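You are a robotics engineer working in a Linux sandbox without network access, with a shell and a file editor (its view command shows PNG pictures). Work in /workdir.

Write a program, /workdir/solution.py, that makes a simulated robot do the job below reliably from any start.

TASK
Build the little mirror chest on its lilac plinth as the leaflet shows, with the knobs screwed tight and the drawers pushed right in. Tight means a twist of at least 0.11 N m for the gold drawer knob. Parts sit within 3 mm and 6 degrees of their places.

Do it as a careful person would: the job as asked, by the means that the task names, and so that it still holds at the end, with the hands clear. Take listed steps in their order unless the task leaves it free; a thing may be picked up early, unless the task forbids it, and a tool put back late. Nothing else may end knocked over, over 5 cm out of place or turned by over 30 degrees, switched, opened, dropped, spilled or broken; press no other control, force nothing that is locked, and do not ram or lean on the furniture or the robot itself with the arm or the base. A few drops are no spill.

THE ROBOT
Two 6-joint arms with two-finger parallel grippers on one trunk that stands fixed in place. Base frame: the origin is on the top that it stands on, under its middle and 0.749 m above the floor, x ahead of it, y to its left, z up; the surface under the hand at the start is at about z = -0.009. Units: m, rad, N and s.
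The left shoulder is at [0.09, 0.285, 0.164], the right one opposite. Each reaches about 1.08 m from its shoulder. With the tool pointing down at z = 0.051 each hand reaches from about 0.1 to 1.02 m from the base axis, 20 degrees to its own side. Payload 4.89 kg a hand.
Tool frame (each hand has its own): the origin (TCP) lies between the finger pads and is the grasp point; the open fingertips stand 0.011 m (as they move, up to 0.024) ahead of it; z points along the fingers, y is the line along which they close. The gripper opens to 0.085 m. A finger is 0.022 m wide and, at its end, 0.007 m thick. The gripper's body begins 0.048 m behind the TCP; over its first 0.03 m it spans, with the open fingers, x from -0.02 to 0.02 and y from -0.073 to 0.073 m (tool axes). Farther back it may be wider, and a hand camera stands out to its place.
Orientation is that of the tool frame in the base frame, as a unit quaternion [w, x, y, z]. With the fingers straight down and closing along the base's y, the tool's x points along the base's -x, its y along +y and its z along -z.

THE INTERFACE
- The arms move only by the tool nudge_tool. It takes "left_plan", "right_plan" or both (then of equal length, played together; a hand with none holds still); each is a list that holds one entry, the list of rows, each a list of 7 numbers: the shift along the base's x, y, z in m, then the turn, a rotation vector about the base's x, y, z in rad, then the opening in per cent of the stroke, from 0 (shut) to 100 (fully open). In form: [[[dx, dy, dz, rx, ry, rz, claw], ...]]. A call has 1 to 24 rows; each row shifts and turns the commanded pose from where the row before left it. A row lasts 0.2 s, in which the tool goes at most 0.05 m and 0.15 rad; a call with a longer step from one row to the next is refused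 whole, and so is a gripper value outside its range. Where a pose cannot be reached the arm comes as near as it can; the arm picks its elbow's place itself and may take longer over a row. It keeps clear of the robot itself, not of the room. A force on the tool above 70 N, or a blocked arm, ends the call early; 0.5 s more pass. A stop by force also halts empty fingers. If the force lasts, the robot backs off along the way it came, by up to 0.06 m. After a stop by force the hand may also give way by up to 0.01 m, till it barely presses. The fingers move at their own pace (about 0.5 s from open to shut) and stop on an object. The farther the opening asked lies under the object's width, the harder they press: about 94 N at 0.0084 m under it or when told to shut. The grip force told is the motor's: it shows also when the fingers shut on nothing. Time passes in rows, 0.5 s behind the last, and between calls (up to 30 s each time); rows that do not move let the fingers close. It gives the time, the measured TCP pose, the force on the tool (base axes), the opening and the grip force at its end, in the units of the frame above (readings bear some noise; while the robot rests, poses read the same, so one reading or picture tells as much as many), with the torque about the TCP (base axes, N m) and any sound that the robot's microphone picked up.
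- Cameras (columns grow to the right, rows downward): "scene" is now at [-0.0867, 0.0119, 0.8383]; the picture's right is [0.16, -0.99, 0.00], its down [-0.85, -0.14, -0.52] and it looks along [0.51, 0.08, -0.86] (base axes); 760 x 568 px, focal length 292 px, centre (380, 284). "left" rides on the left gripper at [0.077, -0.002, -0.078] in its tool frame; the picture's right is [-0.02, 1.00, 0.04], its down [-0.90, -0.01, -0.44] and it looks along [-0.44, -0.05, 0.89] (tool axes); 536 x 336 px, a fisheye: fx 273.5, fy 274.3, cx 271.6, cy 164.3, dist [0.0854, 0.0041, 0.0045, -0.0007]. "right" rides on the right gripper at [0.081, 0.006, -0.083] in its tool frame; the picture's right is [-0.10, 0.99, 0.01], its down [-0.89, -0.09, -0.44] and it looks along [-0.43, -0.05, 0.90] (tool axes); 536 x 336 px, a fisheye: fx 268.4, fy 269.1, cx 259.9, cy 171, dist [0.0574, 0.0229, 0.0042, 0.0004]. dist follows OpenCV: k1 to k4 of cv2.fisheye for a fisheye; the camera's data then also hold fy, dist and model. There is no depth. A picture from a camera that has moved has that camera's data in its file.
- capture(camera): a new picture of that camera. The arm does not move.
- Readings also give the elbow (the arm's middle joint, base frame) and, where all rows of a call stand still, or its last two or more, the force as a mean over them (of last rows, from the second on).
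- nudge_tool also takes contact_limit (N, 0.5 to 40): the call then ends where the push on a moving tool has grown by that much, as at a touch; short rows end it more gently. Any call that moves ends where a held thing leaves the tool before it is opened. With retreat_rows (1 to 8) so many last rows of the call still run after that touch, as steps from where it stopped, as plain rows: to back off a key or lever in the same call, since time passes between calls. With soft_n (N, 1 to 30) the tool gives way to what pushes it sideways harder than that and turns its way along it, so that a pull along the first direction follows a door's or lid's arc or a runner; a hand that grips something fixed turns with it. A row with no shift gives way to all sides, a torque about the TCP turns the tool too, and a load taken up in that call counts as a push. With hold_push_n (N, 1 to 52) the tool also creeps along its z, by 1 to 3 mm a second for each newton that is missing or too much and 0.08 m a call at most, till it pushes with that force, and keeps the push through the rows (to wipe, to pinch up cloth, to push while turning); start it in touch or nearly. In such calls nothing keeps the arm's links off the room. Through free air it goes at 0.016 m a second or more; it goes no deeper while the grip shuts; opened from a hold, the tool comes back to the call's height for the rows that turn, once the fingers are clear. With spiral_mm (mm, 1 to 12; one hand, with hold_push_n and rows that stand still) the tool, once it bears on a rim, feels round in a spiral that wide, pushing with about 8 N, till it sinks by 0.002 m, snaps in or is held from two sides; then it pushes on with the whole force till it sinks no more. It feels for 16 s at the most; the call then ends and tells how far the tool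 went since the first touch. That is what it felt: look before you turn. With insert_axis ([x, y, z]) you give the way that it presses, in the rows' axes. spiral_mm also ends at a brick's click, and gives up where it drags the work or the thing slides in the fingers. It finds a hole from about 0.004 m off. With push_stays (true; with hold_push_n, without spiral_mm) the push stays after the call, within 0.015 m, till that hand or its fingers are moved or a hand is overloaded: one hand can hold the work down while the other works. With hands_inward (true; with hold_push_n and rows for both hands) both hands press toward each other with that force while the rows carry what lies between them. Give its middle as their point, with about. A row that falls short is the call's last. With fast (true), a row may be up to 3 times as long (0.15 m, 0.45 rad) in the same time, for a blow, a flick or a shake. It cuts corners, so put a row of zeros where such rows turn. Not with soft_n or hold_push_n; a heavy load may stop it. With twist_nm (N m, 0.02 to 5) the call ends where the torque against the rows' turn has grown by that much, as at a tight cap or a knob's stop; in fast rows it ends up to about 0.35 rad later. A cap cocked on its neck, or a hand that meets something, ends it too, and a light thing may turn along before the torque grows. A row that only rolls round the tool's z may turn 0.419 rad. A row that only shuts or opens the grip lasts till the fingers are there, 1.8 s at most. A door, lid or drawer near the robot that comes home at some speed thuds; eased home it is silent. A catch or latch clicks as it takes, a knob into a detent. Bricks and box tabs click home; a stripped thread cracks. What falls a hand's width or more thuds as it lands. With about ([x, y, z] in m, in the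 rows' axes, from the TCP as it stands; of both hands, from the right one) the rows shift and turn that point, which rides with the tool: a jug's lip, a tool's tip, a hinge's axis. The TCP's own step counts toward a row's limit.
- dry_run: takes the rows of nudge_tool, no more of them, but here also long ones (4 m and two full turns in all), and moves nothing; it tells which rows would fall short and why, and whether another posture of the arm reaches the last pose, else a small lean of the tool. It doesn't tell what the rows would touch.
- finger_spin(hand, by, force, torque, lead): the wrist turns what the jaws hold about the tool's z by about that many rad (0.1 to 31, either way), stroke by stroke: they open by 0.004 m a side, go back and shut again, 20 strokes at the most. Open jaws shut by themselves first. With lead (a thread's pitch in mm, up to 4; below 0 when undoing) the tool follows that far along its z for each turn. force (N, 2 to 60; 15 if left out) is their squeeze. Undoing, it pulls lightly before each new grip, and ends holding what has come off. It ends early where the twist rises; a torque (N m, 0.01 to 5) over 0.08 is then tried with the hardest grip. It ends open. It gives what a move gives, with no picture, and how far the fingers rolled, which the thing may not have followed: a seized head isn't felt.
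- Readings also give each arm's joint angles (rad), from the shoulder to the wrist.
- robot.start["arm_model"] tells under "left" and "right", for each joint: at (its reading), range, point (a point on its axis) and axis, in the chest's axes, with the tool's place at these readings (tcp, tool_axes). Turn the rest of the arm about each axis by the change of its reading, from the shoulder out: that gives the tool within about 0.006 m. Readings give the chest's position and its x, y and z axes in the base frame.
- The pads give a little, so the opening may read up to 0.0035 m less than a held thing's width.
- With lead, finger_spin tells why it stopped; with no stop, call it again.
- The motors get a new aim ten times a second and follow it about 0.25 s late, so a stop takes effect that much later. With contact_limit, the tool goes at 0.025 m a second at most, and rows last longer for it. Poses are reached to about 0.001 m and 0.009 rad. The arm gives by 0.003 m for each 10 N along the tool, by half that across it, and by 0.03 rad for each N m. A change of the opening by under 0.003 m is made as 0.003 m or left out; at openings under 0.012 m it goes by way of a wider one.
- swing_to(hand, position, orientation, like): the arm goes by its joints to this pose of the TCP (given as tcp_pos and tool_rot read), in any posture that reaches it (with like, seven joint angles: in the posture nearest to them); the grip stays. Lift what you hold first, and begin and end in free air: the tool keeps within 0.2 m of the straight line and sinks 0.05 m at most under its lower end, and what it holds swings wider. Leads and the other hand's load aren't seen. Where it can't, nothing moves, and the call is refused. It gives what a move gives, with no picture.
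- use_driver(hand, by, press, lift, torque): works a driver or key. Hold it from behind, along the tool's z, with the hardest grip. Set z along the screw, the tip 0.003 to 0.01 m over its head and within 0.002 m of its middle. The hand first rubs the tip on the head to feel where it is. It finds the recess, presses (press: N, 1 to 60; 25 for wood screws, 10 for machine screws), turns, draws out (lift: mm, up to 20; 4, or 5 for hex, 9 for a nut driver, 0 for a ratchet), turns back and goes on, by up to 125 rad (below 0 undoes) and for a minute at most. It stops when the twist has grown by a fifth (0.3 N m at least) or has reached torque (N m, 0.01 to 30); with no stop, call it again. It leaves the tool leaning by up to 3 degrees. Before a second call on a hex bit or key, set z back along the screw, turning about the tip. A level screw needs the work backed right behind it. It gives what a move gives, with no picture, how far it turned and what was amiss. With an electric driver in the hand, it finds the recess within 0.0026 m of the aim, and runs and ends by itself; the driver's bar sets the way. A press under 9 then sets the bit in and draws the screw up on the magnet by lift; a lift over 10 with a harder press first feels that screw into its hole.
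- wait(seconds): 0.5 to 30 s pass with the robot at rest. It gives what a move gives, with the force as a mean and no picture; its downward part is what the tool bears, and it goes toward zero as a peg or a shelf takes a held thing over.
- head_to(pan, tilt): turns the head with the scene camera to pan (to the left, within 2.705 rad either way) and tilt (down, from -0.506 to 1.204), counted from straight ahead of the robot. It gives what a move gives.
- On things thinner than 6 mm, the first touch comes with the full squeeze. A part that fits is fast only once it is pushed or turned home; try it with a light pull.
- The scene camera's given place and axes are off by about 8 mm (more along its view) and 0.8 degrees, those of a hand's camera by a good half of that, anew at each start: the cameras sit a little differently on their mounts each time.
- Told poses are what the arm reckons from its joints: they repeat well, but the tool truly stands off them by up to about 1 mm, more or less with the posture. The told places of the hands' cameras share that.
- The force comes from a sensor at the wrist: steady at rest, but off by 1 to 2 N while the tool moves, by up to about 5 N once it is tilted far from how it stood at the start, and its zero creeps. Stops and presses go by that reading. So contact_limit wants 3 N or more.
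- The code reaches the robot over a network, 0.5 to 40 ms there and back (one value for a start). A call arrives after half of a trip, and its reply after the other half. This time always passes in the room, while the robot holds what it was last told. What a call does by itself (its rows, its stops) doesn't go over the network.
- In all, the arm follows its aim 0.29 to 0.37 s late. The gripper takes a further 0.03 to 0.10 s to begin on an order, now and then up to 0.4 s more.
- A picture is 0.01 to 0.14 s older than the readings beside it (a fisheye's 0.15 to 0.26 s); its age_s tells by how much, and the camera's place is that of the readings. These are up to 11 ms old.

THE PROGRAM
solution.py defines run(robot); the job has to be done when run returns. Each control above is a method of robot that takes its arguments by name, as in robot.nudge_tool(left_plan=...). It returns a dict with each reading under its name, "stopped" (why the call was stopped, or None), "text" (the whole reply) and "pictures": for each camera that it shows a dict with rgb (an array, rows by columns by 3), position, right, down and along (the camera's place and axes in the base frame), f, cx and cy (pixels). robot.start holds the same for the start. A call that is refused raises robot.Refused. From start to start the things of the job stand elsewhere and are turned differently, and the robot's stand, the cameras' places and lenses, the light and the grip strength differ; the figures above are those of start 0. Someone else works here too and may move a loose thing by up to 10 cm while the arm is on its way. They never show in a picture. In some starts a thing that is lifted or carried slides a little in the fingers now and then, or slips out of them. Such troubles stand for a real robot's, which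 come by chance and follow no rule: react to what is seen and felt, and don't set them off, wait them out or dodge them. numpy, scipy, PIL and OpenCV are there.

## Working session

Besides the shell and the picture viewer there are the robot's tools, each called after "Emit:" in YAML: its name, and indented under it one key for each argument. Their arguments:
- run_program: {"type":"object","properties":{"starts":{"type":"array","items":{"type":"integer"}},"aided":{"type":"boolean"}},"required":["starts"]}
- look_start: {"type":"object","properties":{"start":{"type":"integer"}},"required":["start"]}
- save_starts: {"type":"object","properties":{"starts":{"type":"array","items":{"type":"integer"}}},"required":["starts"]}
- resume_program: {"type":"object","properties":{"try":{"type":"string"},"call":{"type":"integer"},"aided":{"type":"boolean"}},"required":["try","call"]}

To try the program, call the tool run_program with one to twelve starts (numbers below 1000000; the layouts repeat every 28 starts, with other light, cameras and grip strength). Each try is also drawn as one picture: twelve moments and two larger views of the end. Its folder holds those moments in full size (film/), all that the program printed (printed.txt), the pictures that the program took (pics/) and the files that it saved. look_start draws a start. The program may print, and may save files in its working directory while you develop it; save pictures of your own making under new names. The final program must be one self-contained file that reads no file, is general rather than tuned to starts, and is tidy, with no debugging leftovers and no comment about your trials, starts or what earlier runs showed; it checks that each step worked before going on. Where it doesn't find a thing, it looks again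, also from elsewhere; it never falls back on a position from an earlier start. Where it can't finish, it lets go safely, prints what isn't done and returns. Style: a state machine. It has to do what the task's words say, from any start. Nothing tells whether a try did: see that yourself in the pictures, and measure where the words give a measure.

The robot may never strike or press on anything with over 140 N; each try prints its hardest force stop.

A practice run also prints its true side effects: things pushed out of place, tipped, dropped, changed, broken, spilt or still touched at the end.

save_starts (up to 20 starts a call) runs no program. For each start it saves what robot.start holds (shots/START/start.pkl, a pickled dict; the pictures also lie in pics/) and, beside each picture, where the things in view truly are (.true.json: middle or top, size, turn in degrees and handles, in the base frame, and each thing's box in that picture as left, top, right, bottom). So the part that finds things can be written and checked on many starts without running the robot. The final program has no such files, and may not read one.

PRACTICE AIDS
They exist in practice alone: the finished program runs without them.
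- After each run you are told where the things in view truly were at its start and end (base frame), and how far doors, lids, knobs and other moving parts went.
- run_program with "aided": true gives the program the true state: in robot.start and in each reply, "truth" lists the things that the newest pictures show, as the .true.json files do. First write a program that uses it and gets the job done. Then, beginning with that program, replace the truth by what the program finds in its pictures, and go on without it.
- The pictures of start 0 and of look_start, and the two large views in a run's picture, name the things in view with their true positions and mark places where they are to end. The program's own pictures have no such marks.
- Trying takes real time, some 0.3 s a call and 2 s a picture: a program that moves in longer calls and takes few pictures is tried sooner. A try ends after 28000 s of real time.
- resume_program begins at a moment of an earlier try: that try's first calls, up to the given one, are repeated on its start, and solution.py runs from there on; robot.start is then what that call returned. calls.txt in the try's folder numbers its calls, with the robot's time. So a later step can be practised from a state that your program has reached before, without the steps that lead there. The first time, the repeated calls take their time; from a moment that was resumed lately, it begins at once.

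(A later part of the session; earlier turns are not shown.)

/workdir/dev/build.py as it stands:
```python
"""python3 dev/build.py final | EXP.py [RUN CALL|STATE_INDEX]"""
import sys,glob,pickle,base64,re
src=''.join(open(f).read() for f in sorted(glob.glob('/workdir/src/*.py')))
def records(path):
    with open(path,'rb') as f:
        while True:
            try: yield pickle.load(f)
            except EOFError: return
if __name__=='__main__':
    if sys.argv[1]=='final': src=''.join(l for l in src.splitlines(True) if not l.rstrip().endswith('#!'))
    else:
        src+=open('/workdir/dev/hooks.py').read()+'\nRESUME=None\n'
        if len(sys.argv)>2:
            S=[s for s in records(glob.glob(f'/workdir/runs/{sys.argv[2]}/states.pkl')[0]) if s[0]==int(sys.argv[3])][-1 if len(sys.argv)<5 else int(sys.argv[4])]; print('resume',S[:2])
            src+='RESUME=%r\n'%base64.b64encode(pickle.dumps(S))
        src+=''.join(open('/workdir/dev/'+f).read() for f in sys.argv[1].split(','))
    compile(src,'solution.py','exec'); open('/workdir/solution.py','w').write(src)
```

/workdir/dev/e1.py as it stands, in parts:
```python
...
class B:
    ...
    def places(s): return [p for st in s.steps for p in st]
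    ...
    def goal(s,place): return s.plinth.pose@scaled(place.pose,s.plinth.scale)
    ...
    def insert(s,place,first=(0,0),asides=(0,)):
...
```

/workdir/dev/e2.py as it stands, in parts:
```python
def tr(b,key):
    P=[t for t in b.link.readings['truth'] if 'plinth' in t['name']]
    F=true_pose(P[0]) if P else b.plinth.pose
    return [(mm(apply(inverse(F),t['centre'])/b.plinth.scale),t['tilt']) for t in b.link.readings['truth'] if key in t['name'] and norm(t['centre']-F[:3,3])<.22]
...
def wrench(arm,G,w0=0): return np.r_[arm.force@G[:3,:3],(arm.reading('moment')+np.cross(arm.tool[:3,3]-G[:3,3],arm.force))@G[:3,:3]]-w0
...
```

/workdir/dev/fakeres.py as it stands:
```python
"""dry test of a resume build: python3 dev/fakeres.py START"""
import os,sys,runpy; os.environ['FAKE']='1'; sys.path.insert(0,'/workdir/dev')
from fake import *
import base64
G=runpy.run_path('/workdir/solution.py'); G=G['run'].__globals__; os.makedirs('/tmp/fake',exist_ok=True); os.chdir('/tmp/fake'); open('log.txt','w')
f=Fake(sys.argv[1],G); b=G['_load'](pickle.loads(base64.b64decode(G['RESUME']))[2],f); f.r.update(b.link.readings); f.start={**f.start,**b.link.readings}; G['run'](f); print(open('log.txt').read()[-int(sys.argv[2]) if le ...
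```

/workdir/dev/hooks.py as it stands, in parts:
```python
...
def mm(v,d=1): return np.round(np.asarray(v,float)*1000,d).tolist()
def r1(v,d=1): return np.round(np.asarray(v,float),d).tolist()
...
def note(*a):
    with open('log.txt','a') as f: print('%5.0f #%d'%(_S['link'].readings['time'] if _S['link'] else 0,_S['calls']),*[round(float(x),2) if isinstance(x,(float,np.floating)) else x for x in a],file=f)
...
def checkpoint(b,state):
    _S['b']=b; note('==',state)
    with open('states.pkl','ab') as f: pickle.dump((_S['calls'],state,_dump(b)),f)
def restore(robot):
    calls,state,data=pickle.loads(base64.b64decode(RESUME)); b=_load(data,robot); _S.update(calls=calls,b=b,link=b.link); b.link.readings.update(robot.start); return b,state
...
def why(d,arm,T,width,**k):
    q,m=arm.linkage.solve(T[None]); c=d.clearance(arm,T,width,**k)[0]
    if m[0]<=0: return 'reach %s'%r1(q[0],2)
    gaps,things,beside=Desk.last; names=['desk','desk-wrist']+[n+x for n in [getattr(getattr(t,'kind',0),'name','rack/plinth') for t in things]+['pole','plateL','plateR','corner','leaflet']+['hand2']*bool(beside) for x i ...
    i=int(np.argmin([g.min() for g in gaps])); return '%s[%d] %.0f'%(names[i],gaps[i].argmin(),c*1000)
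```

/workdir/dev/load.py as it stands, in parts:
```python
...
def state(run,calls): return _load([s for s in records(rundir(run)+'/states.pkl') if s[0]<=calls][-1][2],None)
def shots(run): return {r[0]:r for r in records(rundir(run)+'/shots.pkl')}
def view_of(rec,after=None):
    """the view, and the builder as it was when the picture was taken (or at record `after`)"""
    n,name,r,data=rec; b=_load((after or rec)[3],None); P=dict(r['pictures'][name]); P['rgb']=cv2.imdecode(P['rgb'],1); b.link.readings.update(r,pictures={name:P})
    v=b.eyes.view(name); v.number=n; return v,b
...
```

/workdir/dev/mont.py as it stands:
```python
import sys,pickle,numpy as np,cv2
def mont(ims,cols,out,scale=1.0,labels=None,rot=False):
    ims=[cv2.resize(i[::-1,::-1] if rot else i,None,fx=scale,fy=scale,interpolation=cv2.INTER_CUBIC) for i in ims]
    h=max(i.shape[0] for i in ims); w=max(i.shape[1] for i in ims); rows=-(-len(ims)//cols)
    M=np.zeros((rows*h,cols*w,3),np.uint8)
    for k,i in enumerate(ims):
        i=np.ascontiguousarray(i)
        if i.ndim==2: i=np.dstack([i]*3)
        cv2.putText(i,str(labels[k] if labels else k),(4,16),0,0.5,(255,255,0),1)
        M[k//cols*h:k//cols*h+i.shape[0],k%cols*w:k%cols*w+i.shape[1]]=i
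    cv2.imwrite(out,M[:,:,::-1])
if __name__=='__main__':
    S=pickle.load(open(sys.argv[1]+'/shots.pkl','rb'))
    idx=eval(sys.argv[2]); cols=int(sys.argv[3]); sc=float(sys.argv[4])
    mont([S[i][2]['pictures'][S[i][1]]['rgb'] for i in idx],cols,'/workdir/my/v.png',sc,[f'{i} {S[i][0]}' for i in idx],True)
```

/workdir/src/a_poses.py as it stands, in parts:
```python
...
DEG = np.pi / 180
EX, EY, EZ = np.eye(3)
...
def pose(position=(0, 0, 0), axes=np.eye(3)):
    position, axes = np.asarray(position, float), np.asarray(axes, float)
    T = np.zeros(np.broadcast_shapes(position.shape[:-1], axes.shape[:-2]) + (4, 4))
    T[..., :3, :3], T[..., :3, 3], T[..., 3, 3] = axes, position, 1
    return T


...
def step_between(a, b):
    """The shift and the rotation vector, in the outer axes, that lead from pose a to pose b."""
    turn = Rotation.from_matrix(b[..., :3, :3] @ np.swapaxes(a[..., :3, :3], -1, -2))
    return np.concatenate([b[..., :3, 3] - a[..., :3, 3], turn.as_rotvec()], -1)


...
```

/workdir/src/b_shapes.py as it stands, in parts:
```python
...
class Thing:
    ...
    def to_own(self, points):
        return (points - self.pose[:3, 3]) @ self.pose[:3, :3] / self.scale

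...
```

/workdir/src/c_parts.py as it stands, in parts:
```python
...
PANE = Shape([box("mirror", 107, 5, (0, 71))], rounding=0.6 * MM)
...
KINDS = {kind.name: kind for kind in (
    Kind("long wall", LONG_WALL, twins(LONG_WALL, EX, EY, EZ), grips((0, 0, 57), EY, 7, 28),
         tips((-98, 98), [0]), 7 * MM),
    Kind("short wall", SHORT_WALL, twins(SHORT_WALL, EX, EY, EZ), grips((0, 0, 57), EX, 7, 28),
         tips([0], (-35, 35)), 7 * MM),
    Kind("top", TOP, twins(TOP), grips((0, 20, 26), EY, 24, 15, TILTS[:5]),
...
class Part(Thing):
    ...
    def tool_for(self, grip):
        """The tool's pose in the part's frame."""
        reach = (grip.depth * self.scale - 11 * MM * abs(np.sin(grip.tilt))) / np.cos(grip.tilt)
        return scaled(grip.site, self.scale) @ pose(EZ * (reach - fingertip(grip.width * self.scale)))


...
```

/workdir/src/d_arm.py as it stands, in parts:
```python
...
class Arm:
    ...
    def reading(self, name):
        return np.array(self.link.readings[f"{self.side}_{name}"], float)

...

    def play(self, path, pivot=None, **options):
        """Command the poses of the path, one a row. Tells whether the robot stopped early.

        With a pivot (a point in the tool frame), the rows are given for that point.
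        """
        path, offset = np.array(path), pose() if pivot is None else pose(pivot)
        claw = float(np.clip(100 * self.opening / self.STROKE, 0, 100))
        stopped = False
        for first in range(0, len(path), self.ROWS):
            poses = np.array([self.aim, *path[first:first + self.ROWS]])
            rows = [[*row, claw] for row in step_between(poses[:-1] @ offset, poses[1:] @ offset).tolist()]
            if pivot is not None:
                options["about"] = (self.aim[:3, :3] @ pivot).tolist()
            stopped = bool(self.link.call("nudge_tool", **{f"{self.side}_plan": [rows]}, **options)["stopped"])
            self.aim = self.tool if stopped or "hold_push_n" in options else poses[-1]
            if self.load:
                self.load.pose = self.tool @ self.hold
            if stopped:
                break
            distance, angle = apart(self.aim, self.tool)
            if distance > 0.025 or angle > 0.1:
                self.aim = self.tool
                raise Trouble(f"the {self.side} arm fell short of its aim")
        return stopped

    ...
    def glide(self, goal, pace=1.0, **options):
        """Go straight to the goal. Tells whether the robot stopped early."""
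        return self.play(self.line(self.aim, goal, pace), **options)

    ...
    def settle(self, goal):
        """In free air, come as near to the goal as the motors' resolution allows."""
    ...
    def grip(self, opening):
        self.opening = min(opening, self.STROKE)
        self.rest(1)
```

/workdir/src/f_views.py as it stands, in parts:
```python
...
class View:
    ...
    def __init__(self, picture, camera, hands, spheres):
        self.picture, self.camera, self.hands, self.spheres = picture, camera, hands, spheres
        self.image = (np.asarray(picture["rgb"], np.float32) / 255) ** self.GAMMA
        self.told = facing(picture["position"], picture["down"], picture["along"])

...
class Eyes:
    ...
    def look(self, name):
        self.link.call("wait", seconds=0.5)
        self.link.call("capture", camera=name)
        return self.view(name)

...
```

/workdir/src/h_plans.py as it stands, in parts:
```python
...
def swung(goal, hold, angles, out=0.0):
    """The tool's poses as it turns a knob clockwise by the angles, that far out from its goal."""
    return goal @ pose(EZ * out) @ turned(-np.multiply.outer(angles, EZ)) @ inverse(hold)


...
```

```bash
cd /workdir && cat $(ls -d runs/* | tail -1)/log.txt | cut -c1-250
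```

```text
  460 #352 0 grip 19.6 1.4 [0.1, 0.3, 0.1] [-0.01, 0.01, -0.03] end 40.1 False [-0.2, -0.1, -0.4] [-0.03, 0.01, 0.05] drift [2.5, -6.1, -1.0] [0.67, 0.09, 0.06] press [-0.6, 0.6, 18.8]
  461 #354 [([1.4, -11.8, 38.3], 90)] [([0.9, -57.6, 38.3], 90)] [([1.3, -0.7, 74.5], 0)]
  471 #359 1 grip 19.6 1.4 [0.0, 0.1, 0.0] [0.03, -0.0, 0.0] end 40.1 False [-0.1, -0.2, 0.0] [0.04, -0.01, -0.01] drift [1.8, -6.1, -1.3] [0.62, 0.04, 0.16] press [-0.9, 0.1, 18.6]
  482 #364 2 grip 19.6 3.9 [0.3, -0.1, -0.1] [-0.0, 0.02, -0.02] end 39.8 False [-0.1, -0.0, 0.1] [0.0, -0.0, 0.0] drift [2.3, -6.5, -2.0] [0.62, 0.01, 0.11] press [-0.7, -0.1, 18.5]
  492 #369 3 grip 19.2 2.6 [-0.2, 0.3, -0.0] [0.0, -0.02, 0.01] end 39.5 False [0.1, -0.5, 0.3] [0.08, -0.02, -0.02] drift [1.9, -5.6, -1.2] [0.61, 0.09, 0.2] press [-0.8, -0.2, 18.4]
  503 #374 4 grip 19.6 1.5 [-0.0, 0.0, -0.1] [-0.02, -0.02, 0.01] end 39.8 False [0.2, -0.3, 0.2] [0.05, 0.01, -0.02] drift [1.4, -5.3, -2.0] [0.49, -0.07, 0.19] press [-0.9, -0.3, 18.6]
  504 #376 [([0.8, -9.8, 38.3], 90)] [([-0.0, -54.5, 38.3], 90)] [([1.3, -0.7, 74.5], 0)]
  515 #381 5 grip 19.6 4.4 [-0.1, 0.1, -0.2] [-0.03, -0.0, -0.02] end 39.8 False [0.6, -0.1, -0.1] [-0.02, 0.04, -0.0] drift [2.5, -6.4, -1.9] [0.61, 0.13, 0.09] press [-1.2, -0.1, 18.5]
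  525 #386 6 grip 19.2 2.5 [-0.1, 0.1, 0.0] [-0.02, -0.01, -0.01] end 39.7 False [0.0, -0.3, 0.1] [0.02, -0.03, 0.02] drift [2.3, -5.5, -1.7] [0.54, 0.07, 0.1] press [-1.0, -0.2, 18.5]
  536 #391 7 grip 19.6 1.3 [0.3, -0.2, 0.2] [0.04, 0.05, -0.03] end 39.7 False [0.4, -0.0, 0.1] [0.01, -0.0, 0.01] drift [2.3, -5.5, -1.4] [0.55, 0.09, 0.11] press [-1.2, -0.4, 18.7]
  546 #396 8 grip 19.6 3.8 [-0.2, 0.1, -0.3] [-0.02, -0.05, 0.01] end 39.4 False [-0.1, -0.1, -0.1] [0.01, -0.01, -0.0] drift [2.5, -5.7, -1.7] [0.55, 0.13, 0.16] press [-1.1, -0.3, 18.7]
  547 #398 [([1.2, -7.4, 38.3], 90)] [([0.4, -52.2, 38.3], 90)] [([1.3, -0.7, 74.5], 0)]
  557 #403 9 grip 19.2 2.0 [-0.6, 0.5, -0.1] [-0.04, -0.08, 0.03] end 39.4 False [0.4, -0.1, -0.0] [-0.0, 0.05, -0.02] drift [1.9, -6.5, -1.4] [0.69, 0.02, 0.22] press [-1.2, -0.1, 18.6]
  568 #408 10 grip 19.6 1.5 [0.2, -0.0, -0.1] [-0.01, 0.01, -0.03] end 39.1 False [0.2, -0.1, 0.4] [0.02, 0.03, 0.0] drift [2.6, -6.0, -2.1] [0.58, 0.08, 0.11] press [-1.0, 0.2, 18.7]
  578 #413 11 grip 19.6 3.3 [0.0, -0.1, 0.1] [0.01, 0.0, 0.01] end 39.1 False [1.2, -0.2, 0.4] [-0.04, 0.08, -0.03] drift [1.6, -6.0, -1.3] [0.65, -0.08, 0.2] press [-1.1, 0.3, 18.6]
  588 #418 12 grip 19.2 3.1 [0.2, -0.0, -0.2] [-0.02, 0.0, -0.03] end 39.2 False [1.2, 0.3, 2.5] [-0.04, 0.03, 0.04] drift [2.0, -5.7, -1.7] [0.6, 0.03, 0.18] press [-1.2, 0.5, 18.6]
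  589 #420 [([0.8, -6.4, 38.3], 90)] [([-0.2, -50.2, 38.3], 90)] [([1.3, -0.7, 74.5], 0)]
  600 #425 13 grip 19.2 0.5 [-0.0, 0.0, -0.1] [-0.01, -0.02, -0.01] end 39.2 False [-0.1, -0.3, 0.1] [0.04, -0.02, 0.01] drift [2.4, -5.5, -1.7] [0.55, 0.11, 0.1] press [-1.1, 0.1, 18.5]
  610 #430 14 grip 19.2 2.7 [0.2, -0.2, 0.2] [0.05, 0.01, -0.0] end 39.3 False [1.2, -0.5, 2.8] [0.01, 0.08, 0.01] drift [2.2, -5.7, -1.5] [0.59, 0.08, 0.17] press [-1.1, 0.7, 18.7]
  621 #435 15 grip 19.2 1.1 [0.2, -0.3, -0.1] [0.03, 0.02, -0.0] end 39.0 False [-0.0, 0.3, 0.2] [-0.01, 0.02, 0.02] drift [2.2, -6.6, -1.5] [0.67, 0.03, 0.18] press [-1.1, 0.4, 18.4]
  631 #440 16 grip 19.2 2.9 [-0.3, 0.0, 0.1] [0.06, -0.02, 0.05] end 38.9 False [0.9, -0.1, 2.5] [-0.05, 0.03, 0.05] drift [2.4, -6.9, -1.5] [0.73, 0.1, 0.15] press [-1.1, 0.7, 18.5]
  632 #442 [([0.8, -6.4, 38.3], 90)] [([-0.6, -49.1, 38.3], 90)] [([1.3, -0.7, 74.5], 0)]
  643 #447 17 grip 18.8 1.1 [0.2, -0.1, 0.2] [0.04, 0.02, 0.0] end 38.9 False [1.2, -0.2, 0.2] [0.02, 0.05, -0.02] drift [1.6, -6.3, -1.7] [0.63, -0.01, 0.26] press [-1.4, 0.3, 18.6]
  653 #452 18 grip 19.2 2.5 [0.1, 0.2, 0.3] [-0.01, 0.03, -0.01] end 38.9 False [1.1, 0.2, 0.8] [0.01, 0.06, -0.0] drift [1.8, -5.9, -1.7] [0.61, -0.0, 0.2] press [-1.1, 0.5, 18.6]
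  663 #457 19 grip 18.8 1.0 [-0.1, -0.3, 0.1] [0.05, -0.0, 0.02] end 38.6 False [1.9, -0.2, -0.2] [-0.02, 0.03, 0.02] drift [1.8, -5.9, -1.1] [0.67, -0.01, 0.27] press [-1.3, 0.4, 18.8]
  674 #462 20 grip 18.8 0.3 [-0.4, 0.1, -0.2] [-0.01, -0.06, 0.02] end 38.5 False [0.9, -0.0, 0.0] [0.02, 0.04, -0.04] drift [1.5, -5.7, -2.0] [0.54, -0.05, 0.25] press [-1.1, 0.1, 18.6]
  674 #464 [([1.2, -7.4, 38.3], 90)] [([-0.6, -49.1, 38.3], 90)] [([1.3, -0.7, 74.5], 0)]
  685 #469 21 grip 19.2 0.5 [0.2, -0.0, -0.1] [-0.01, 0.03, -0.02] end 38.4 False [1.7, -0.1, 0.3] [0.03, 0.01, -0.01] drift [2.3, -6.1, -1.8] [0.63, 0.09, 0.22] press [-1.2, 0.4, 18.7]
  685 #469 == snug
```

```bash
cd /workdir && cat > dev/x.py <<'EOF'
def run(robot):
    try:
        b,_=restore(robot); arm=b.arms[1]; G=b.G@pose(-EY*.0003); H=arm.hold; lo,hi=-40*DEG,40*DEG; w=b.w; out=.003; A=np.linspace(lo,hi,17)
        arm.aim=arm.tool; arm.settle(swung(G,H,hi,out)); arm.grip(0); note('grip',mm(arm.width),arm.reading('grip_force')); out=.010; arm.glide(swung(G,H,hi,out),.1)
        for x in (.008,-.002,.008,-.003,.008,-.004,.008,-.006): arm.grip(w+x); note('grip',mm(x),mm(arm.width),arm.reading('grip_force'))
        arm.grip(w+.008); base={}
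        for a in A[::-1]: arm.play([swung(G,H,a,out)]*4); base[a]=wrench(arm,G)
        note('base',r1([base[a][5] for a in A],2))
        for k in range(8):
            arm.grip(0); T=[]; F=[]
            for a in A:
                arm.play([swung(G,H,a,out)]*3); x=wrench(arm,G,base[a]); T.append(x[5]); F.append(x[1])
                if x[5]>.9: break
            note(k,mm(arm.width),'T',r1(T,2),'Fy',r1(F,0)); b.eyes.look('right'); note(tr(b,'floral')[1:],tr(b,'knob'),tr(b,'top'),r1(b.arms[0].force))
            arm.grip(w+.008); arm.play(swung(G,H,np.r_[np.linspace(a,lo,12)[1:],lo],out)); checkpoint(b,'s%d'%k)
            if max(T)>.25: break
    except Exception: note(traceback.format_exc()[-400:]); print('failed')
EOF
python3 dev/build.py e1.py,e2.py,x.py 019_start23 469 && python3 dev/fakeres.py 23 300| cut -c1-200 | head -12
```

```text
resume (469, 'snug')
[0.0, 0.0, 0.0, 0.0, 0.0, 0.0, 0.0, 0.0, 0.0, 0.0, 0.0, 0.0, 0.0, 0.0, 0.0, 0.0, 0.0] Fy [0.0, 0.0, 0.0, 0.0, 0.0, 0.0, 0.0, 0.0, 0.0, 0.0, 0.0, 0.0, 0.0, 0.0, 0.0, 0.0, 0.0]
  901 #672 [([1.2, -7.4, 38.3], 90)] [([-0.6, -49.1, 38.3], 90)] [([1.3, -0.7, 74.5], 0)] [-1.2, 0.4, 18.7]
  904 #674 == s7
```

Emit:
resume_program:
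  try: "019_start23"
  call: 469
  aided: true

```text
start 23: the program ran to its end; ended at 840 s after 117 calls; force stops 0; side effects: box top is still touched; picture: runs/020_start23/film.png
truly, at the start (base frame, m): lilac chest plinth middle [0.295, 0.048, 0.005], turned -19.0 degrees; short chest wall middle [0.313, 0.401, 0.029], turned 97.0 degrees; short chest wall middle [0.319, 0.349, 0.029], turned 97.0 degrees; short chest wall middle [0.326, 0.297, 0.029], turned 97.0 degrees; short chest wall middle [0.333, 0.245, 0.029], turned 97.0 degrees; long chest wall middle [0.399, 0.333, 0.029], turned 97.0 degrees; lilac chest top middle [0.562, 0.259, 0.01], turned 71.0 degrees; floral chest drawer middle [0.344, -0.111, 0.035], turned 34.0 degrees; floral chest drawer middle [0.366, -0.272, 0.035], turned 66.0 degrees; floral chest drawer middle [0.233, -0.327, 0.035], turned 140.0 degrees; grooved mirror post middle [0.423, -0.114, 0.045], turned 112.0 degrees; grooved mirror post middle [0.465, -0.297, 0.045], turned 100.0 degrees; acrylic mirror pane middle [0.444, -0.206, 0.036], turned 103.0 degrees; lilac heart rail middle [0.429, 0.011, 0.017], turned -102.0 degrees; gold drawer knob middle [0.325, -0.179, 0.006], turned -101.0 degrees; gold drawer knob middle [0.206, -0.193, 0.006], turned -89.0 degrees
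truly, at the end (base frame, m): lilac chest plinth middle [0.298, 0.052, 0.005], turned -17.0 degrees; short chest wall middle [0.381, 0.021, 0.033], turned -17.0 degrees; short chest wall middle [0.325, 0.038, 0.033], turned 163.0 degrees; short chest wall middle [0.268, 0.055, 0.033], turned 163.0 degrees; short chest wall middle [0.211, 0.073, 0.033], turned 163.0 degrees; long chest wall middle [0.308, 0.085, 0.033], turned -17.0 degrees; lilac chest top middle [0.298, 0.051, 0.068], turned -17.0 degrees; floral chest drawer middle [0.352, 0.029, 0.034], turned -17.0 degrees; floral chest drawer middle [0.295, 0.04, 0.034], turned -17.0 degrees; grooved mirror post middle [0.423, -0.114, 0.045], turned 112.0 degrees; grooved mirror post middle [0.465, -0.297, 0.045], turned 100.0 degrees; acrylic mirror pane middle [0.444, -0.206, 0.036], turned 103.0 degrees; lilac heart rail middle [0.429, 0.011, 0.017], turned -102.0 degrees; gold drawer knob middle [0.284, 0.003, 0.034], turned -17.0 degrees; slotted parts rack middle [0.444, -0.206, 0.005], turned -77.0 degrees; slotted parts rack middle [0.347, 0.326, 0.005], turned -83.0 degrees
```

```bash
cd /workdir && cat $(ls -d runs/* | tail -1)/log.txt | cut -c1-250
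```

```text
  688 #471 grip 19.2 37.7
  690 #473 grip 8.0 28.0 0.0
  691 #474 grip -2.0 19.2 18.4
  692 #475 grip 8.0 28.4 0.2
  693 #476 grip -3.0 19.2 16.9
  694 #477 grip 8.0 27.2 0.1
  696 #478 grip -4.0 19.6 17.8
  697 #479 grip 8.0 27.2 0.1
  698 #480 grip -6.0 19.6 21.5
  725 #498 base [-0.41, -0.35, -0.31, -0.28, -0.17, -0.14, -0.14, -0.09, -0.08, -0.13, -0.12, -0.08, -0.18, -0.18, -0.25, -0.25, -0.27]
  748 #516 0 19.2 T [0.0, 0.01, -0.02, 0.05, -0.02, -0.01, 0.05, 0.05, -0.03, 0.05, 0.05, -0.05, 0.13, 0.03, 0.1, 0.04, 0.07] Fy [0.0, 1.0, -1.0, 0.0, -0.0, -0.0, 0.0, 1.0, -0.0, 0.0, 1.0, -0.0, 1.0, 0.0, 1.0, 2.0, 1.0]
  749 #518 [([-0.3, -13.5, 38.3], 89)] [([0.3, -55.6, 38.3], 89)] [([0.3, -1.0, 74.5], 0)] [-0.8, -0.3, 18.5]
  754 #520 == s0
  777 #538 1 19.6 T [-0.02, 0.05, 0.03, 0.1, -0.03, -0.03, 0.05, 0.07, -0.05, 0.08, 0.06, -0.05, 0.11, 0.09, 0.11, 0.03, 0.04] Fy [-1.0, 1.0, -0.0, 0.0, 0.0, 0.0, 1.0, 0.0, -1.0, 0.0, 0.0, -1.0, 1.0, 1.0, 0.0, 1.0, 1.0]
  778 #540 [([0.7, -13.1, 38.3], 90)] [([-0.0, -54.5, 38.3], 90)] [([0.3, -1.0, 74.5], 0)] [-0.7, -0.3, 18.6]
  782 #542 == s1
  806 #560 2 19.6 T [0.04, 0.01, 0.08, 0.05, -0.02, 0.05, 0.03, 0.0, 0.04, 0.07, 0.08, 0.01, 0.06, 0.05, 0.09, 0.1, 0.11] Fy [-0.0, 1.0, -0.0, 1.0, 1.0, 0.0, 0.0, 0.0, -1.0, 0.0, 0.0, 0.0, 1.0, 1.0, 0.0, 1.0, 2.0]
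  806 #562 [([0.7, -13.1, 38.3], 90)] [([-0.0, -54.5, 38.3], 90)] [([0.3, -1.0, 74.5], 0)] [-0.7, -0.4, 18.5]
  811 #564 == s2
  834 #582 3 19.6 T [-0.0, 0.08, 0.04, 0.11, 0.08, 0.16, 0.15, 0.68, 0.71, 0.87, 0.58, 0.48, 0.65, 0.67, 0.79, 0.71, 0.7] Fy [-0.0, 1.0, 1.0, 1.0, 3.0, 3.0, 2.0, 2.0, 4.0, 4.0, 3.0, -2.0, 0.0, -1.0, 1.0, 2.0, -0.0]
  835 #584 [([0.7, -13.1, 39.4], 90)] [([1.0, -54.2, 39.4], 90)] [([0.3, -1.0, 75.6], 1)] [0.5, 0.6, 18.0]
  840 #586 == s3
```

```bash
cd /workdir
python3 - <<'EOF'
p='/workdir/src/d_arm.py'; s=open(p).read()
s=s.replace('''    def play(self, path, pivot=None, **options):
        """Command the poses of the path, one a row. Tells whether the robot stopped early.

        With a pivot (a point in the tool frame), the rows are given for that point.
        """
        path, offset = np.array(path), pose() if pivot is None else pose(pivot)
''','''    def play(self, path, **options):
        """Command the poses of the path, one a row. Tells whether the robot stopped early."""
        path = np.array(path)
''')
s=s.replace('''            rows = [[*row, claw] for row in step_between(poses[:-1] @ offset, poses[1:] @ offset).tolist()]
            if pivot is not None:
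                options["about"] = (self.aim[:3, :3] @ pivot).tolist()
''','''            rows = [[*row, claw] for row in step_between(poses[:-1], poses[1:]).tolist()]
''')
open(p,'w').write(s)
EOF
cat > dev/x.py <<'EOF'
def run(robot):
    try:
        b,_=restore(robot); L,R=b.arms; R.glide(R.aim@pose(-EZ*.06),.4); L.aim=L.tool; L.glide(pose(EZ*.08)@L.aim); L.busy=False
        k=[t for t in b.desk.things if getattr(t,'kind',0) is KINDS['knob'] and t not in b.loose][0]; p=b.steps[4][1]; k.pose=b.goal(p); p.part=k
        for p in b.places[12:]: b.insert(p); note(tr(b,p.kind.name)); checkpoint(b,p.kind.name)
    except Exception: note(traceback.format_exc()[-400:]); print('failed')
EOF
python3 dev/build.py e1.py,e2.py,x.py 020_start23 586 && python3 dev/fakeres.py 23 | grep -v "align\|load\|chest\|host\|step\|seen\|grip\|push" | cut -c1-200 | head -32
```

```text
resume (586, 's3')
failed
  842 #588 plan post right 2.94 0.0 1.3s
  864 #607  RESULT post (0, 0) in
  866 #611 [([178.9, -130.1, 50.0], 0)]
  866 #611 == post
  866 #611 plan post right 2.94 0.0 0.6s
  881 #628  RESULT post (0, 0) in
  884 #632 [([178.9, -130.1, 50.0], 0)]
  884 #632 == post
  884 #632 plan pane right 2.93 0.0 0.5s
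  906 #647  RESULT pane (0, 0) in
  908 #651 []
  908 #651 == pane
  908 #651                            ~~~~~~~~^^^
  File "/workdir/solution.py", line 1358, in insert
    arm=s.fetch(place); views=s.bring(arm,place,asides); D=place.kind.depth*s.plinth.scale
  File "/workdir/solution.py", line 1301, in fetch
    plan=min((p for part in s.loose if part.kind is place.kind for p in plans(d,part,goal)),key=lambda p:p.cost+extra(p))
ValueError: min() iterable argument is empty
```

```bash
cd /workdir && cat > /tmp/t.py <<'EOF'
import sys; sys.path.insert(0,'/workdir/dev')
from load import *
b=state('020_start23',586); d=b.desk
for part in [p for p in b.loose if p.kind.name=='rail']:
    print(mm(b.plinth.to_own(part.middle),0))
    for arm in b.arms:
        print('  ',arm.side,[(round(g.tilt/DEG),why(d,arm,part.pose@part.tool_for(g),.033)[:18]) for g in part.kind.grips])
EOF
python3 /tmp/t.py
```

```text
[147.0, 1.0, 21.0]
   left [(0, 'top[0] -4'), (0, 'top[0] -4'), (15, 'top[0] -3'), (15, 'top[0] -3'), (-15, 'top[0] -3'), (-15, 'top[0] -3'), (30, 'top[0] -3'), (30, 'post[0] -6'), (-30, 'top[0] -3'), (-30, 'top[0] -3')]
   right [(0, 'top[0] -4'), (0, 'top[0] -4'), (15, 'top[0] -3'), (15, 'top[0] -3'), (-15, 'top[0] -3'), (-15, 'top[0] -3'), (30, 'top[0] -3'), (30, 'post[0] -6'), (-30, 'top[0] -3'), (-30, 'top[0] -3')]
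```

```bash
cd /workdir && sed -i 's/b.places\[12:\]/b.places[12:15]/' dev/x.py && python3 dev/build.py e1.py,e2.py,x.py 020_start23 586
```

```text
resume (586, 's3')
```

Emit:
resume_program:
  try: "020_start23"
  call: 586
  aided: true

```text
start 23: the program ran to its end; ended at 978 s after 106 calls; force stops 0; side effects: none; picture: runs/021_start23/film.png
truly, at the start (base frame, m): lilac chest plinth middle [0.295, 0.048, 0.005], turned -19.0 degrees; short chest wall middle [0.313, 0.401, 0.029], turned 97.0 degrees; short chest wall middle [0.319, 0.349, 0.029], turned 97.0 degrees; short chest wall middle [0.326, 0.297, 0.029], turned 97.0 degrees; short chest wall middle [0.333, 0.245, 0.029], turned 97.0 degrees; long chest wall middle [0.399, 0.333, 0.029], turned 97.0 degrees; lilac chest top middle [0.562, 0.259, 0.01], turned 71.0 degrees; floral chest drawer middle [0.344, -0.111, 0.035], turned 34.0 degrees; floral chest drawer middle [0.366, -0.272, 0.035], turned 66.0 degrees; floral chest drawer middle [0.233, -0.327, 0.035], turned 140.0 degrees; grooved mirror post middle [0.423, -0.114, 0.045], turned 112.0 degrees; grooved mirror post middle [0.465, -0.297, 0.045], turned 100.0 degrees; acrylic mirror pane middle [0.444, -0.206, 0.036], turned 103.0 degrees; lilac heart rail middle [0.429, 0.011, 0.017], turned -102.0 degrees; gold drawer knob middle [0.325, -0.179, 0.006], turned -101.0 degrees; gold drawer knob middle [0.206, -0.193, 0.006], turned -89.0 degrees
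truly, at the end (base frame, m): lilac chest plinth middle [0.296, 0.052, 0.005], turned -17.0 degrees; short chest wall middle [0.21, 0.073, 0.033], turned 163.0 degrees; long chest wall middle [0.306, 0.086, 0.033], turned -17.0 degrees; lilac chest top middle [0.296, 0.052, 0.068], turned -17.0 degrees; floral chest drawer middle [0.233, -0.327, 0.035], turned 140.0 degrees; grooved mirror post middle [0.495, 0.052, 0.005], turned 85.0 degrees; grooved mirror post middle [0.25, 0.085, 0.112], turned -17.0 degrees; acrylic mirror pane middle [0.3, 0.069, 0.114], turned -17.0 degrees; lilac heart rail middle [0.429, 0.01, 0.018], turned -101.0 degrees; gold drawer knob middle [0.325, -0.179, 0.006], turned -101.0 degrees; gold drawer knob middle [0.282, 0.003, 0.034], turned -17.0 degrees; gold drawer knob middle [0.363, -0.4, 0.006], turned -140.0 degrees; slotted parts rack middle [0.347, 0.326, 0.005], turned -83.0 degrees; leaflet middle [0.603, -0.079, 0.127], turned -91.0 degrees; slotted parts rack middle [0.443, -0.206, 0.005], turned -77.0 degrees
```

```bash
cd /workdir && cat $(ls -d runs/* | tail -1)/log.txt | sed 's/np.float32//; s/the commanded pose.*//' | cut -c1-200
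```

```text
  842 #588 plan post right 2.94 0.0 1.4s
  852 #592  seen 0.89 [-0.5, 0.4, -0.0, -0.1, -0.1, -0.3]
  855 #595  grip 14.8 15.0 [0.3, 0.1, 0.5]
  862 #599  load 0.83 [-0.4, 0.0, 1.0, 0.0, -0.6, -0.0]
  862 #599  chest 0.74 [0.8, -0.8, 0.0, 0.0, -0.0, 0.5]
  862 #599   host 0.84 [0.1, 0.0, 0.0, 0.2, -0.1, 0.0]
  865 #602   align (0.7228339910507202, [-0.3, -0.4, 0.1, 0.1, 0.0, -0.0]) [-0.1, 0.0, 0.0, 0.0, 0.0, -0.0] E [[1.1, -1.1, -0.3], [1.1, -1.1, -0.3]] max 1.12
  865 #602    step [-0.0, -0.0, 0.0] [1.0, 0.5, 0.0] exp 0.06
  867 #605   align (0.8051408529281616, [-0.1, -0.1, 0.2, -0.1, 0.1, 0.0])  E [[0.4, -0.1, -0.6], [0.4, -0.1, -0.6]] max 0.36
  867 #605    step [-1.0, 1.0, 1.0] [-0.5, -0.5, 0.0] exp 0.14
  870 #608   align (0.8145561814308167, [-0.2, 0.1, -0.0, -0.2, -0.0, 0.0])  E [[-0.2, 0.6, 0.4], [-0.2, 0.6, 0.4]] max 0.61
  872 #610    said: stopped in row 6 (right hand): the force on the tool changed by as much as was asked; 
  872 #610   push 16.8 True went [0.2, 0.3, -5.7] F [0.1, 0.1, 1.5] left [-0.4, 1.3, 8.8, 0.7, 0.2, 0.1]
  872 #610  RESULT post (0, 0) blocked
  874 #613   align (0.7880774140357971, [-0.3, -0.1, -0.0, 0.0, -0.1, -0.0]) [0.1, 0.2, 0.0, 0.0, 0.0, -0.1] E [[-0.3, 0.5, 0.7], [-0.3, 0.5, 0.8]] max 0.55
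  874 #613    step [0.0, 0.0, -1.0] [-0.5, 0.0, 0.0] exp 0.12
  877 #616   align (0.7822020649909973, [0.2, 0.0, 0.3, -0.0, 0.2, 0.0])  E [[-0.1, -0.2, -0.7], [-0.1, -0.1, -0.7]] max 0.16
  879 #618    said: stopped in row 5 (right hand): the force on the tool changed by as much as was asked; 
  879 #618   push 15.7 True went [-0.1, -0.3, -5.1] F [0.1, 0.4, 1.1] left [-0.5, -0.3, 8.5, 0.2, 0.0, 0.2]
  879 #618  RESULT post (0, 0) blocked
  881 #621   align (0.7821810245513916, [-0.0, 0.0, 0.2, -0.0, -0.0, 0.0]) [-0.2, 0.0, -0.0, 0.0, 0.0, 0.0] E [[-0.5, 0.6, -1.0], [-0.4, 0.5, -1.0]] max 0.61
  881 #621    step [1.0, 0.0, 1.0] [-0.5, 0.5, 0.5] exp 0.08
  884 #624   align (0.8178083300590515, [-0.1, 0.1, -0.0, -0.1, 0.1, 0.0])  E [[0.1, -0.2, 0.6], [0.0, -0.2, 0.4]] max 0.18
  886 #626    said: stopped in row 7 (right hand): the force on the tool changed by as much as was asked; 
  886 #626   push 16.9 True went [0.4, 0.4, -6.4] F [0.3, 0.1, 1.2] left [0.0, 0.5, 8.3, -0.3, 0.4, 0.2]
  886 #626  RESULT post (0, 0) blocked
  895 #629    said: the right tool went since the first touch: [-0.0011, 0.0006, -0.0106] | stopped in row 3 (right hand): it sank and bears again, or is held from two sides; 
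  895 #629  spiral [0.3, 0.7, -2.2, 0.3, -0.5, 0.6]
  898 #633  done: chest 0.77 [-0.9, 0.2, -0.0, 0.0, -0.0, 0.2] part 0.81 [-0.0, -0.1, -1.0, -0.1, -0.2, 0.0]
  898 #633 [([179.9, -129.8, 50.0], 0), ([-56.1, 19.6, 121.3], 0)]
  898 #633 == post
  898 #633 plan post right 2.94 0.0 0.7s
  905 #636  seen 0.82 [-0.5, 0.8, -0.0, 0.3, -0.2, -1.0]
  908 #638  grip 15.2 15.0 [0.5, 0.1, 0.8]
  913 #642  load 0.65 [-0.1, 0.1, 0.1, -0.1, -0.6, 0.1]
  913 #642  chest 0.75 [-0.3, 0.4, 0.0, 0.0, 0.0, -0.0]
  913 #642   host 0.85 [-0.0, -0.0, 0.0, -0.1, 0.1, -0.0]
  915 #645   align (0.6078174710273743, [0.2, 0.1, 0.3, 0.0, -0.0, 0.0]) [0.2, -0.1, -0.0, 0.0, -0.0, -0.0] E [[0.7, -0.7, 0.6], [0.7, -0.7, 0.6]] max 0.72
  915 #645    step [1.0, -1.0, -1.0] [0.0, 0.5, -0.5] exp 0.18
  918 #648   align (0.6467990279197693, [-0.5, -0.0, -0.4, 0.1, 0.0, 0.0])  E [[0.3, -0.1, -0.4], [0.4, -0.1, -0.4]] max 0.36
  918 #648    step [-1.0, 1.0, 0.0] [-1.0, -1.0, 0.5] exp 0.17
  920 #651   align (0.6256659626960754, [-0.0, 0.1, 0.1, 0.1, -0.1, 0.0])  E [[0.3, 0.3, -0.4], [0.3, 0.3, -0.5]] max 0.29
  924 #653   push 15.9 False went [0.2, -0.3, -14.8] F [-0.6, -0.1, 3.0] left [0.7, -0.5, -1.0, 0.2, 0.7, 0.3]
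  924 #653  RESULT post (0, 0) in
  927 #657  done: chest 0.82 [-0.1, -0.1, -0.1, -0.0, 0.0, -0.2] part 0.7 [-0.0, -0.3, -0.8, 0.0, -0.4, 0.1]
  927 #657 [([56.1, 20.5, 121.3], 0), ([-56.1, 19.6, 121.3], 0)]
  927 #657 == post
  927 #657 plan pane right 2.93 0.0 0.5s
  932 #660  seen 0.79 [-0.7, 0.6, 0.0, 0.2, 0.0, 0.3]
  936 #663  grip 4.8 4.7 [0.1, 0.1, -0.1]
  943 #667  load 0.46 [-0.8, 0.6, -1.0, 0.1, -0.3, -0.1]
  943 #667  chest 0.86 [0.4, -0.1, -0.0, -0.0, 0.0, 0.0]
  943 #667   host 0.87 [-0.0, 0.2, -0.0, 0.1, 0.1, -0.0]
  943 #667   host 0.83 [0.0, 0.1, -0.0, 0.1, 0.3, 0.0]
  945 #670   align (0.5366337895393372, [-0.4, -0.2, 0.0, -0.1, -0.1, -0.2]) [-0.2, -0.0, -0.1, -0.0, 0.0, 0.1] E [[0.7, -0.3, 1.3], [0.3, 0.0, 1.6]] max 0.72
  945 #670    step [0.0, 1.0, -1.0] [-0.5, 0.5, 0.0] exp 0.33
  948 #673   align (0.5680564641952515, [-0.4, -0.2, 0.0, -0.1, -0.4, -0.1])  E [[1.7, 0.2, 0.2], [1.3, 0.7, 0.4]] max 1.68
  948 #673    step [-1.0, -0.0, -0.0] [0.0, 0.5, -0.5] exp 0.2
  950 #676   align (0.6079481244087219, [-0.0, -0.0, 0.1, -0.0, -0.2, -0.0])  E [[0.7, 0.2, 0.1], [0.3, -0.0, -0.3]] max 0.73
  960 #679    said: stopped in row 15 (right hand): the force on the tool changed by as much as was asked; 
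  960 #679   push 76.4 True went [-0.2, 0.7, -70.6] F [0.5, 0.9, 1.5] left [0.3, 1.1, 2.9, -0.2, 0.0, -0.0]
  960 #679  RESULT pane (0, 0) blocked
  962 #682   align (0.557127058506012, [0.1, 0.1, 0.1, -0.0, -0.2, 0.0]) [-0.4, -0.6, -0.0, 0.0, -0.0, 0.0] E [[0.2, -0.1, -0.2], [-0.2, -1.2, -1.0]] max 1.17
  962 #682    step [-1.0, 0.0, 1.0] [0.5, -1.0, 0.5] exp 0.23
  964 #685   align (0.6430599689483643, [-0.2, 0.1, 0.0, -0.0, -0.2, 0.1])  E [[0.5, 0.2, -0.2], [0.1, -0.2, 0.9]] max 0.51
  975 #688    said: stopped in row 15 (right hand): the force on the tool changed by as much as was asked; 
  975 #688   push 76.9 True went [0.0, 0.1, -72.0] F [1.1, 0.1, 2.1] left [0.6, 0.5, 2.0, 0.3, -1.0, -0.2]
  975 #688  RESULT pane (0, 0) in
  978 #692  done: chest 0.65 [-0.7, 0.5, -0.0, 0.0, -0.0, 0.1] part 0.83 [-0.0, -0.0, -0.2, 0.9, -0.1, -0.2]
  978 #692 [([-1.2, 18.5, 123.5], 0)]
  978 #692 == pane
```

```bash
cd /workdir
cat > /tmp/t.py <<'EOF'
import sys; sys.path.insert(0,'/workdir/dev')
from load import *
S=shots('021_start23'); ims=[]
for n,m in ((624,633),(651,657)):
    v,b=view_of(S[n]); im=cv2.resize(np.asarray(v.picture['rgb'])[130:320,190:330],None,fx=4,fy=4,interpolation=cv2.INTER_CUBIC); ims.append(im)
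v,b=view_of(S[676]); ims.append(cv2.resize(np.asarray(v.picture['rgb'])[83:336,110:400],(871,760),interpolation=cv2.INTER_CUBIC))
cv2.imwrite('my/v.png',np.hstack(ims)[::-1,::-1,::-1])
EOF
python3 /tmp/t.py; cat dev/dims.py | head -50
```

```text
from lib import *
def dims(items,label=''):
    """items: (thing, views, others, slack). prints face offsets in nominal mm"""
    sh=items[0][0].shape; n=6*len(sh.middles); A=[];D=[];W=[]; N=n+6*len(items); sig=np.r_[np.full(n,.001),np.concatenate([i[3] for i in items])]
    for i,(t,vs,oth,_) in enumerate(items):
        E=gather_edges(t,vs,oth,2); o,w=nearest_peaks(E.contrast); p=t.to_own(E.points); g=E.gains@t.pose[:3,:3]*t.scale; a=np.zeros((len(o),N))
        on=np.abs(sh.gaps(p))<1e-4; rel=p[:,None]-sh.middles
        for b in range(len(sh.middles)):
            for k in range(3):
                for e in(0,1):
                    if sh.round[b] and k<2:
                        if k==0 and e==1: a[:,6*b+1]=on[:,b]*dot(unit(rel[:,b]*[1,1,0]),g)
                        continue
                    f=sh.middles[b,k]+(2*e-1)*sh.halves[b,k]
                    if not sh.full[b] and (np.abs(sh.middles[sh.full,k]+(2*e-1)*sh.halves[sh.full,k]-f)<1e-5).any(): continue
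                    a[:,6*b+2*k+e]=on[:,b]*(np.abs(p[:,k]-f)<1e-4)*g[:,k]*((np.abs(np.abs(rel[:,b])-sh.halves[b])<1e-4).sum(1)>=2-sh.round[b])
        for k in range(3):  # hole rims ride on the face they are cut in
            for b in np.flatnonzero(sh.full):
                for e in(0,1):
                    m=on[:,b]&on[:,~sh.full].any(1)&(np.abs(p[:,k]-sh.middles[b,k]-(2*e-1)*sh.halves[b,k])<1e-4); a[m,6*b+2*k+e]=g[m,k]
        a[:,n+6*i:n+6*i+6]=np.c_[E.gains,np.cross(E.points-t.pose[:3,3],E.gains)]; A.append(a); D.append(o); W.append(w)
    A=np.vstack(A)*sig; D=np.hstack(D); W=np.hstack(W); x=np.zeros(N)
    for c in(2,1,.7,.5,.5): w=W/(1+((D-A@x)/c)**2)**2; x=np.linalg.solve(A.T@(A*w[:,None])+np.eye(N),A.T@(w*D))
    print(label,len(D),'med %.2f -> %.2f'%(np.median(np.abs(D)),np.median(np.abs(D-A@x)))); x=(x*sig)[:n].reshape(-1,3,2)
    for b in range(len(x)):
        f=(np.c_[sh.middles[b]-sh.halves[b],sh.middles[b]+sh.halves[b]]+x[b])*1000
        if np.abs(x[b]).max()>1e-6: print('   ',sh.colours[b],*(['dia %.2f'%(2*f[0,1])] if sh.round[b] else ['%.2f@%.2f'%(np.ptp(f[k]),f[k].mean()) for k in(0,1)]),'z',f[2].round(2))
if __name__=='__main__':
    I={}; sets=[]
    for path,s in [('005_start23',23),('007_start2',2)]+[(f'013_start{s}',s) for s in(3,22,15,25,16,10)]:
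        V=[v for v in views_of(f'runs/{path}/shots.pkl',s) if v.name!='claw']; Th=true_things(s); pl=[t for t in Th if t.key=='plinth'][0]; H=[v for v in V if v.side!='scene']
        calibrate(pl,[v for v in H if v.shows(pl.to_world(PLINTH.edge_points+EZ*.02),Th).mean()>.75])
        for t in Th: t.scale=pl.scale; t.pose[2,3]=pl.pose[2,3]+(5*MM*pl.scale if t.key in('short','long','post','pane') else 0)
        for t in Th:
            for h in SIDES:
                vs=sorted([v for v in H if v.side==h and norm(v.eye-t.middle)<.3],key=lambda v:norm(v.eye-t.middle))
                vs=[v for v in vs if len(v.edges(t,Th,1).points)>.3*len(t.shape.edge_points)][:8]
                if len(vs)>=3:
                    u=Thing(t.shape,t.pose,t.scale); oth=[o for o in Th if o is not t]; fit(u,vs,oth,slack(1.5,1,.1,.1)); I.setdefault(t.key,[]).append((u,vs,oth,slack(.3,.3,.03,.1)))
        sets.append((s,V,Th))
    pickle.dump([(s,[(c.mount,c.zoom,c.bulge,c.slip) for c in[[v.camera for v in V if v.side==h][0] for h in SIDES]],[(t.key,t.pose,t.scale) for t in Th]) for s,V,Th in sets],open('my/sets.pkl','wb'))
    for k,it in I.items(): dims(it,f'{k} x{len(it)}')
```

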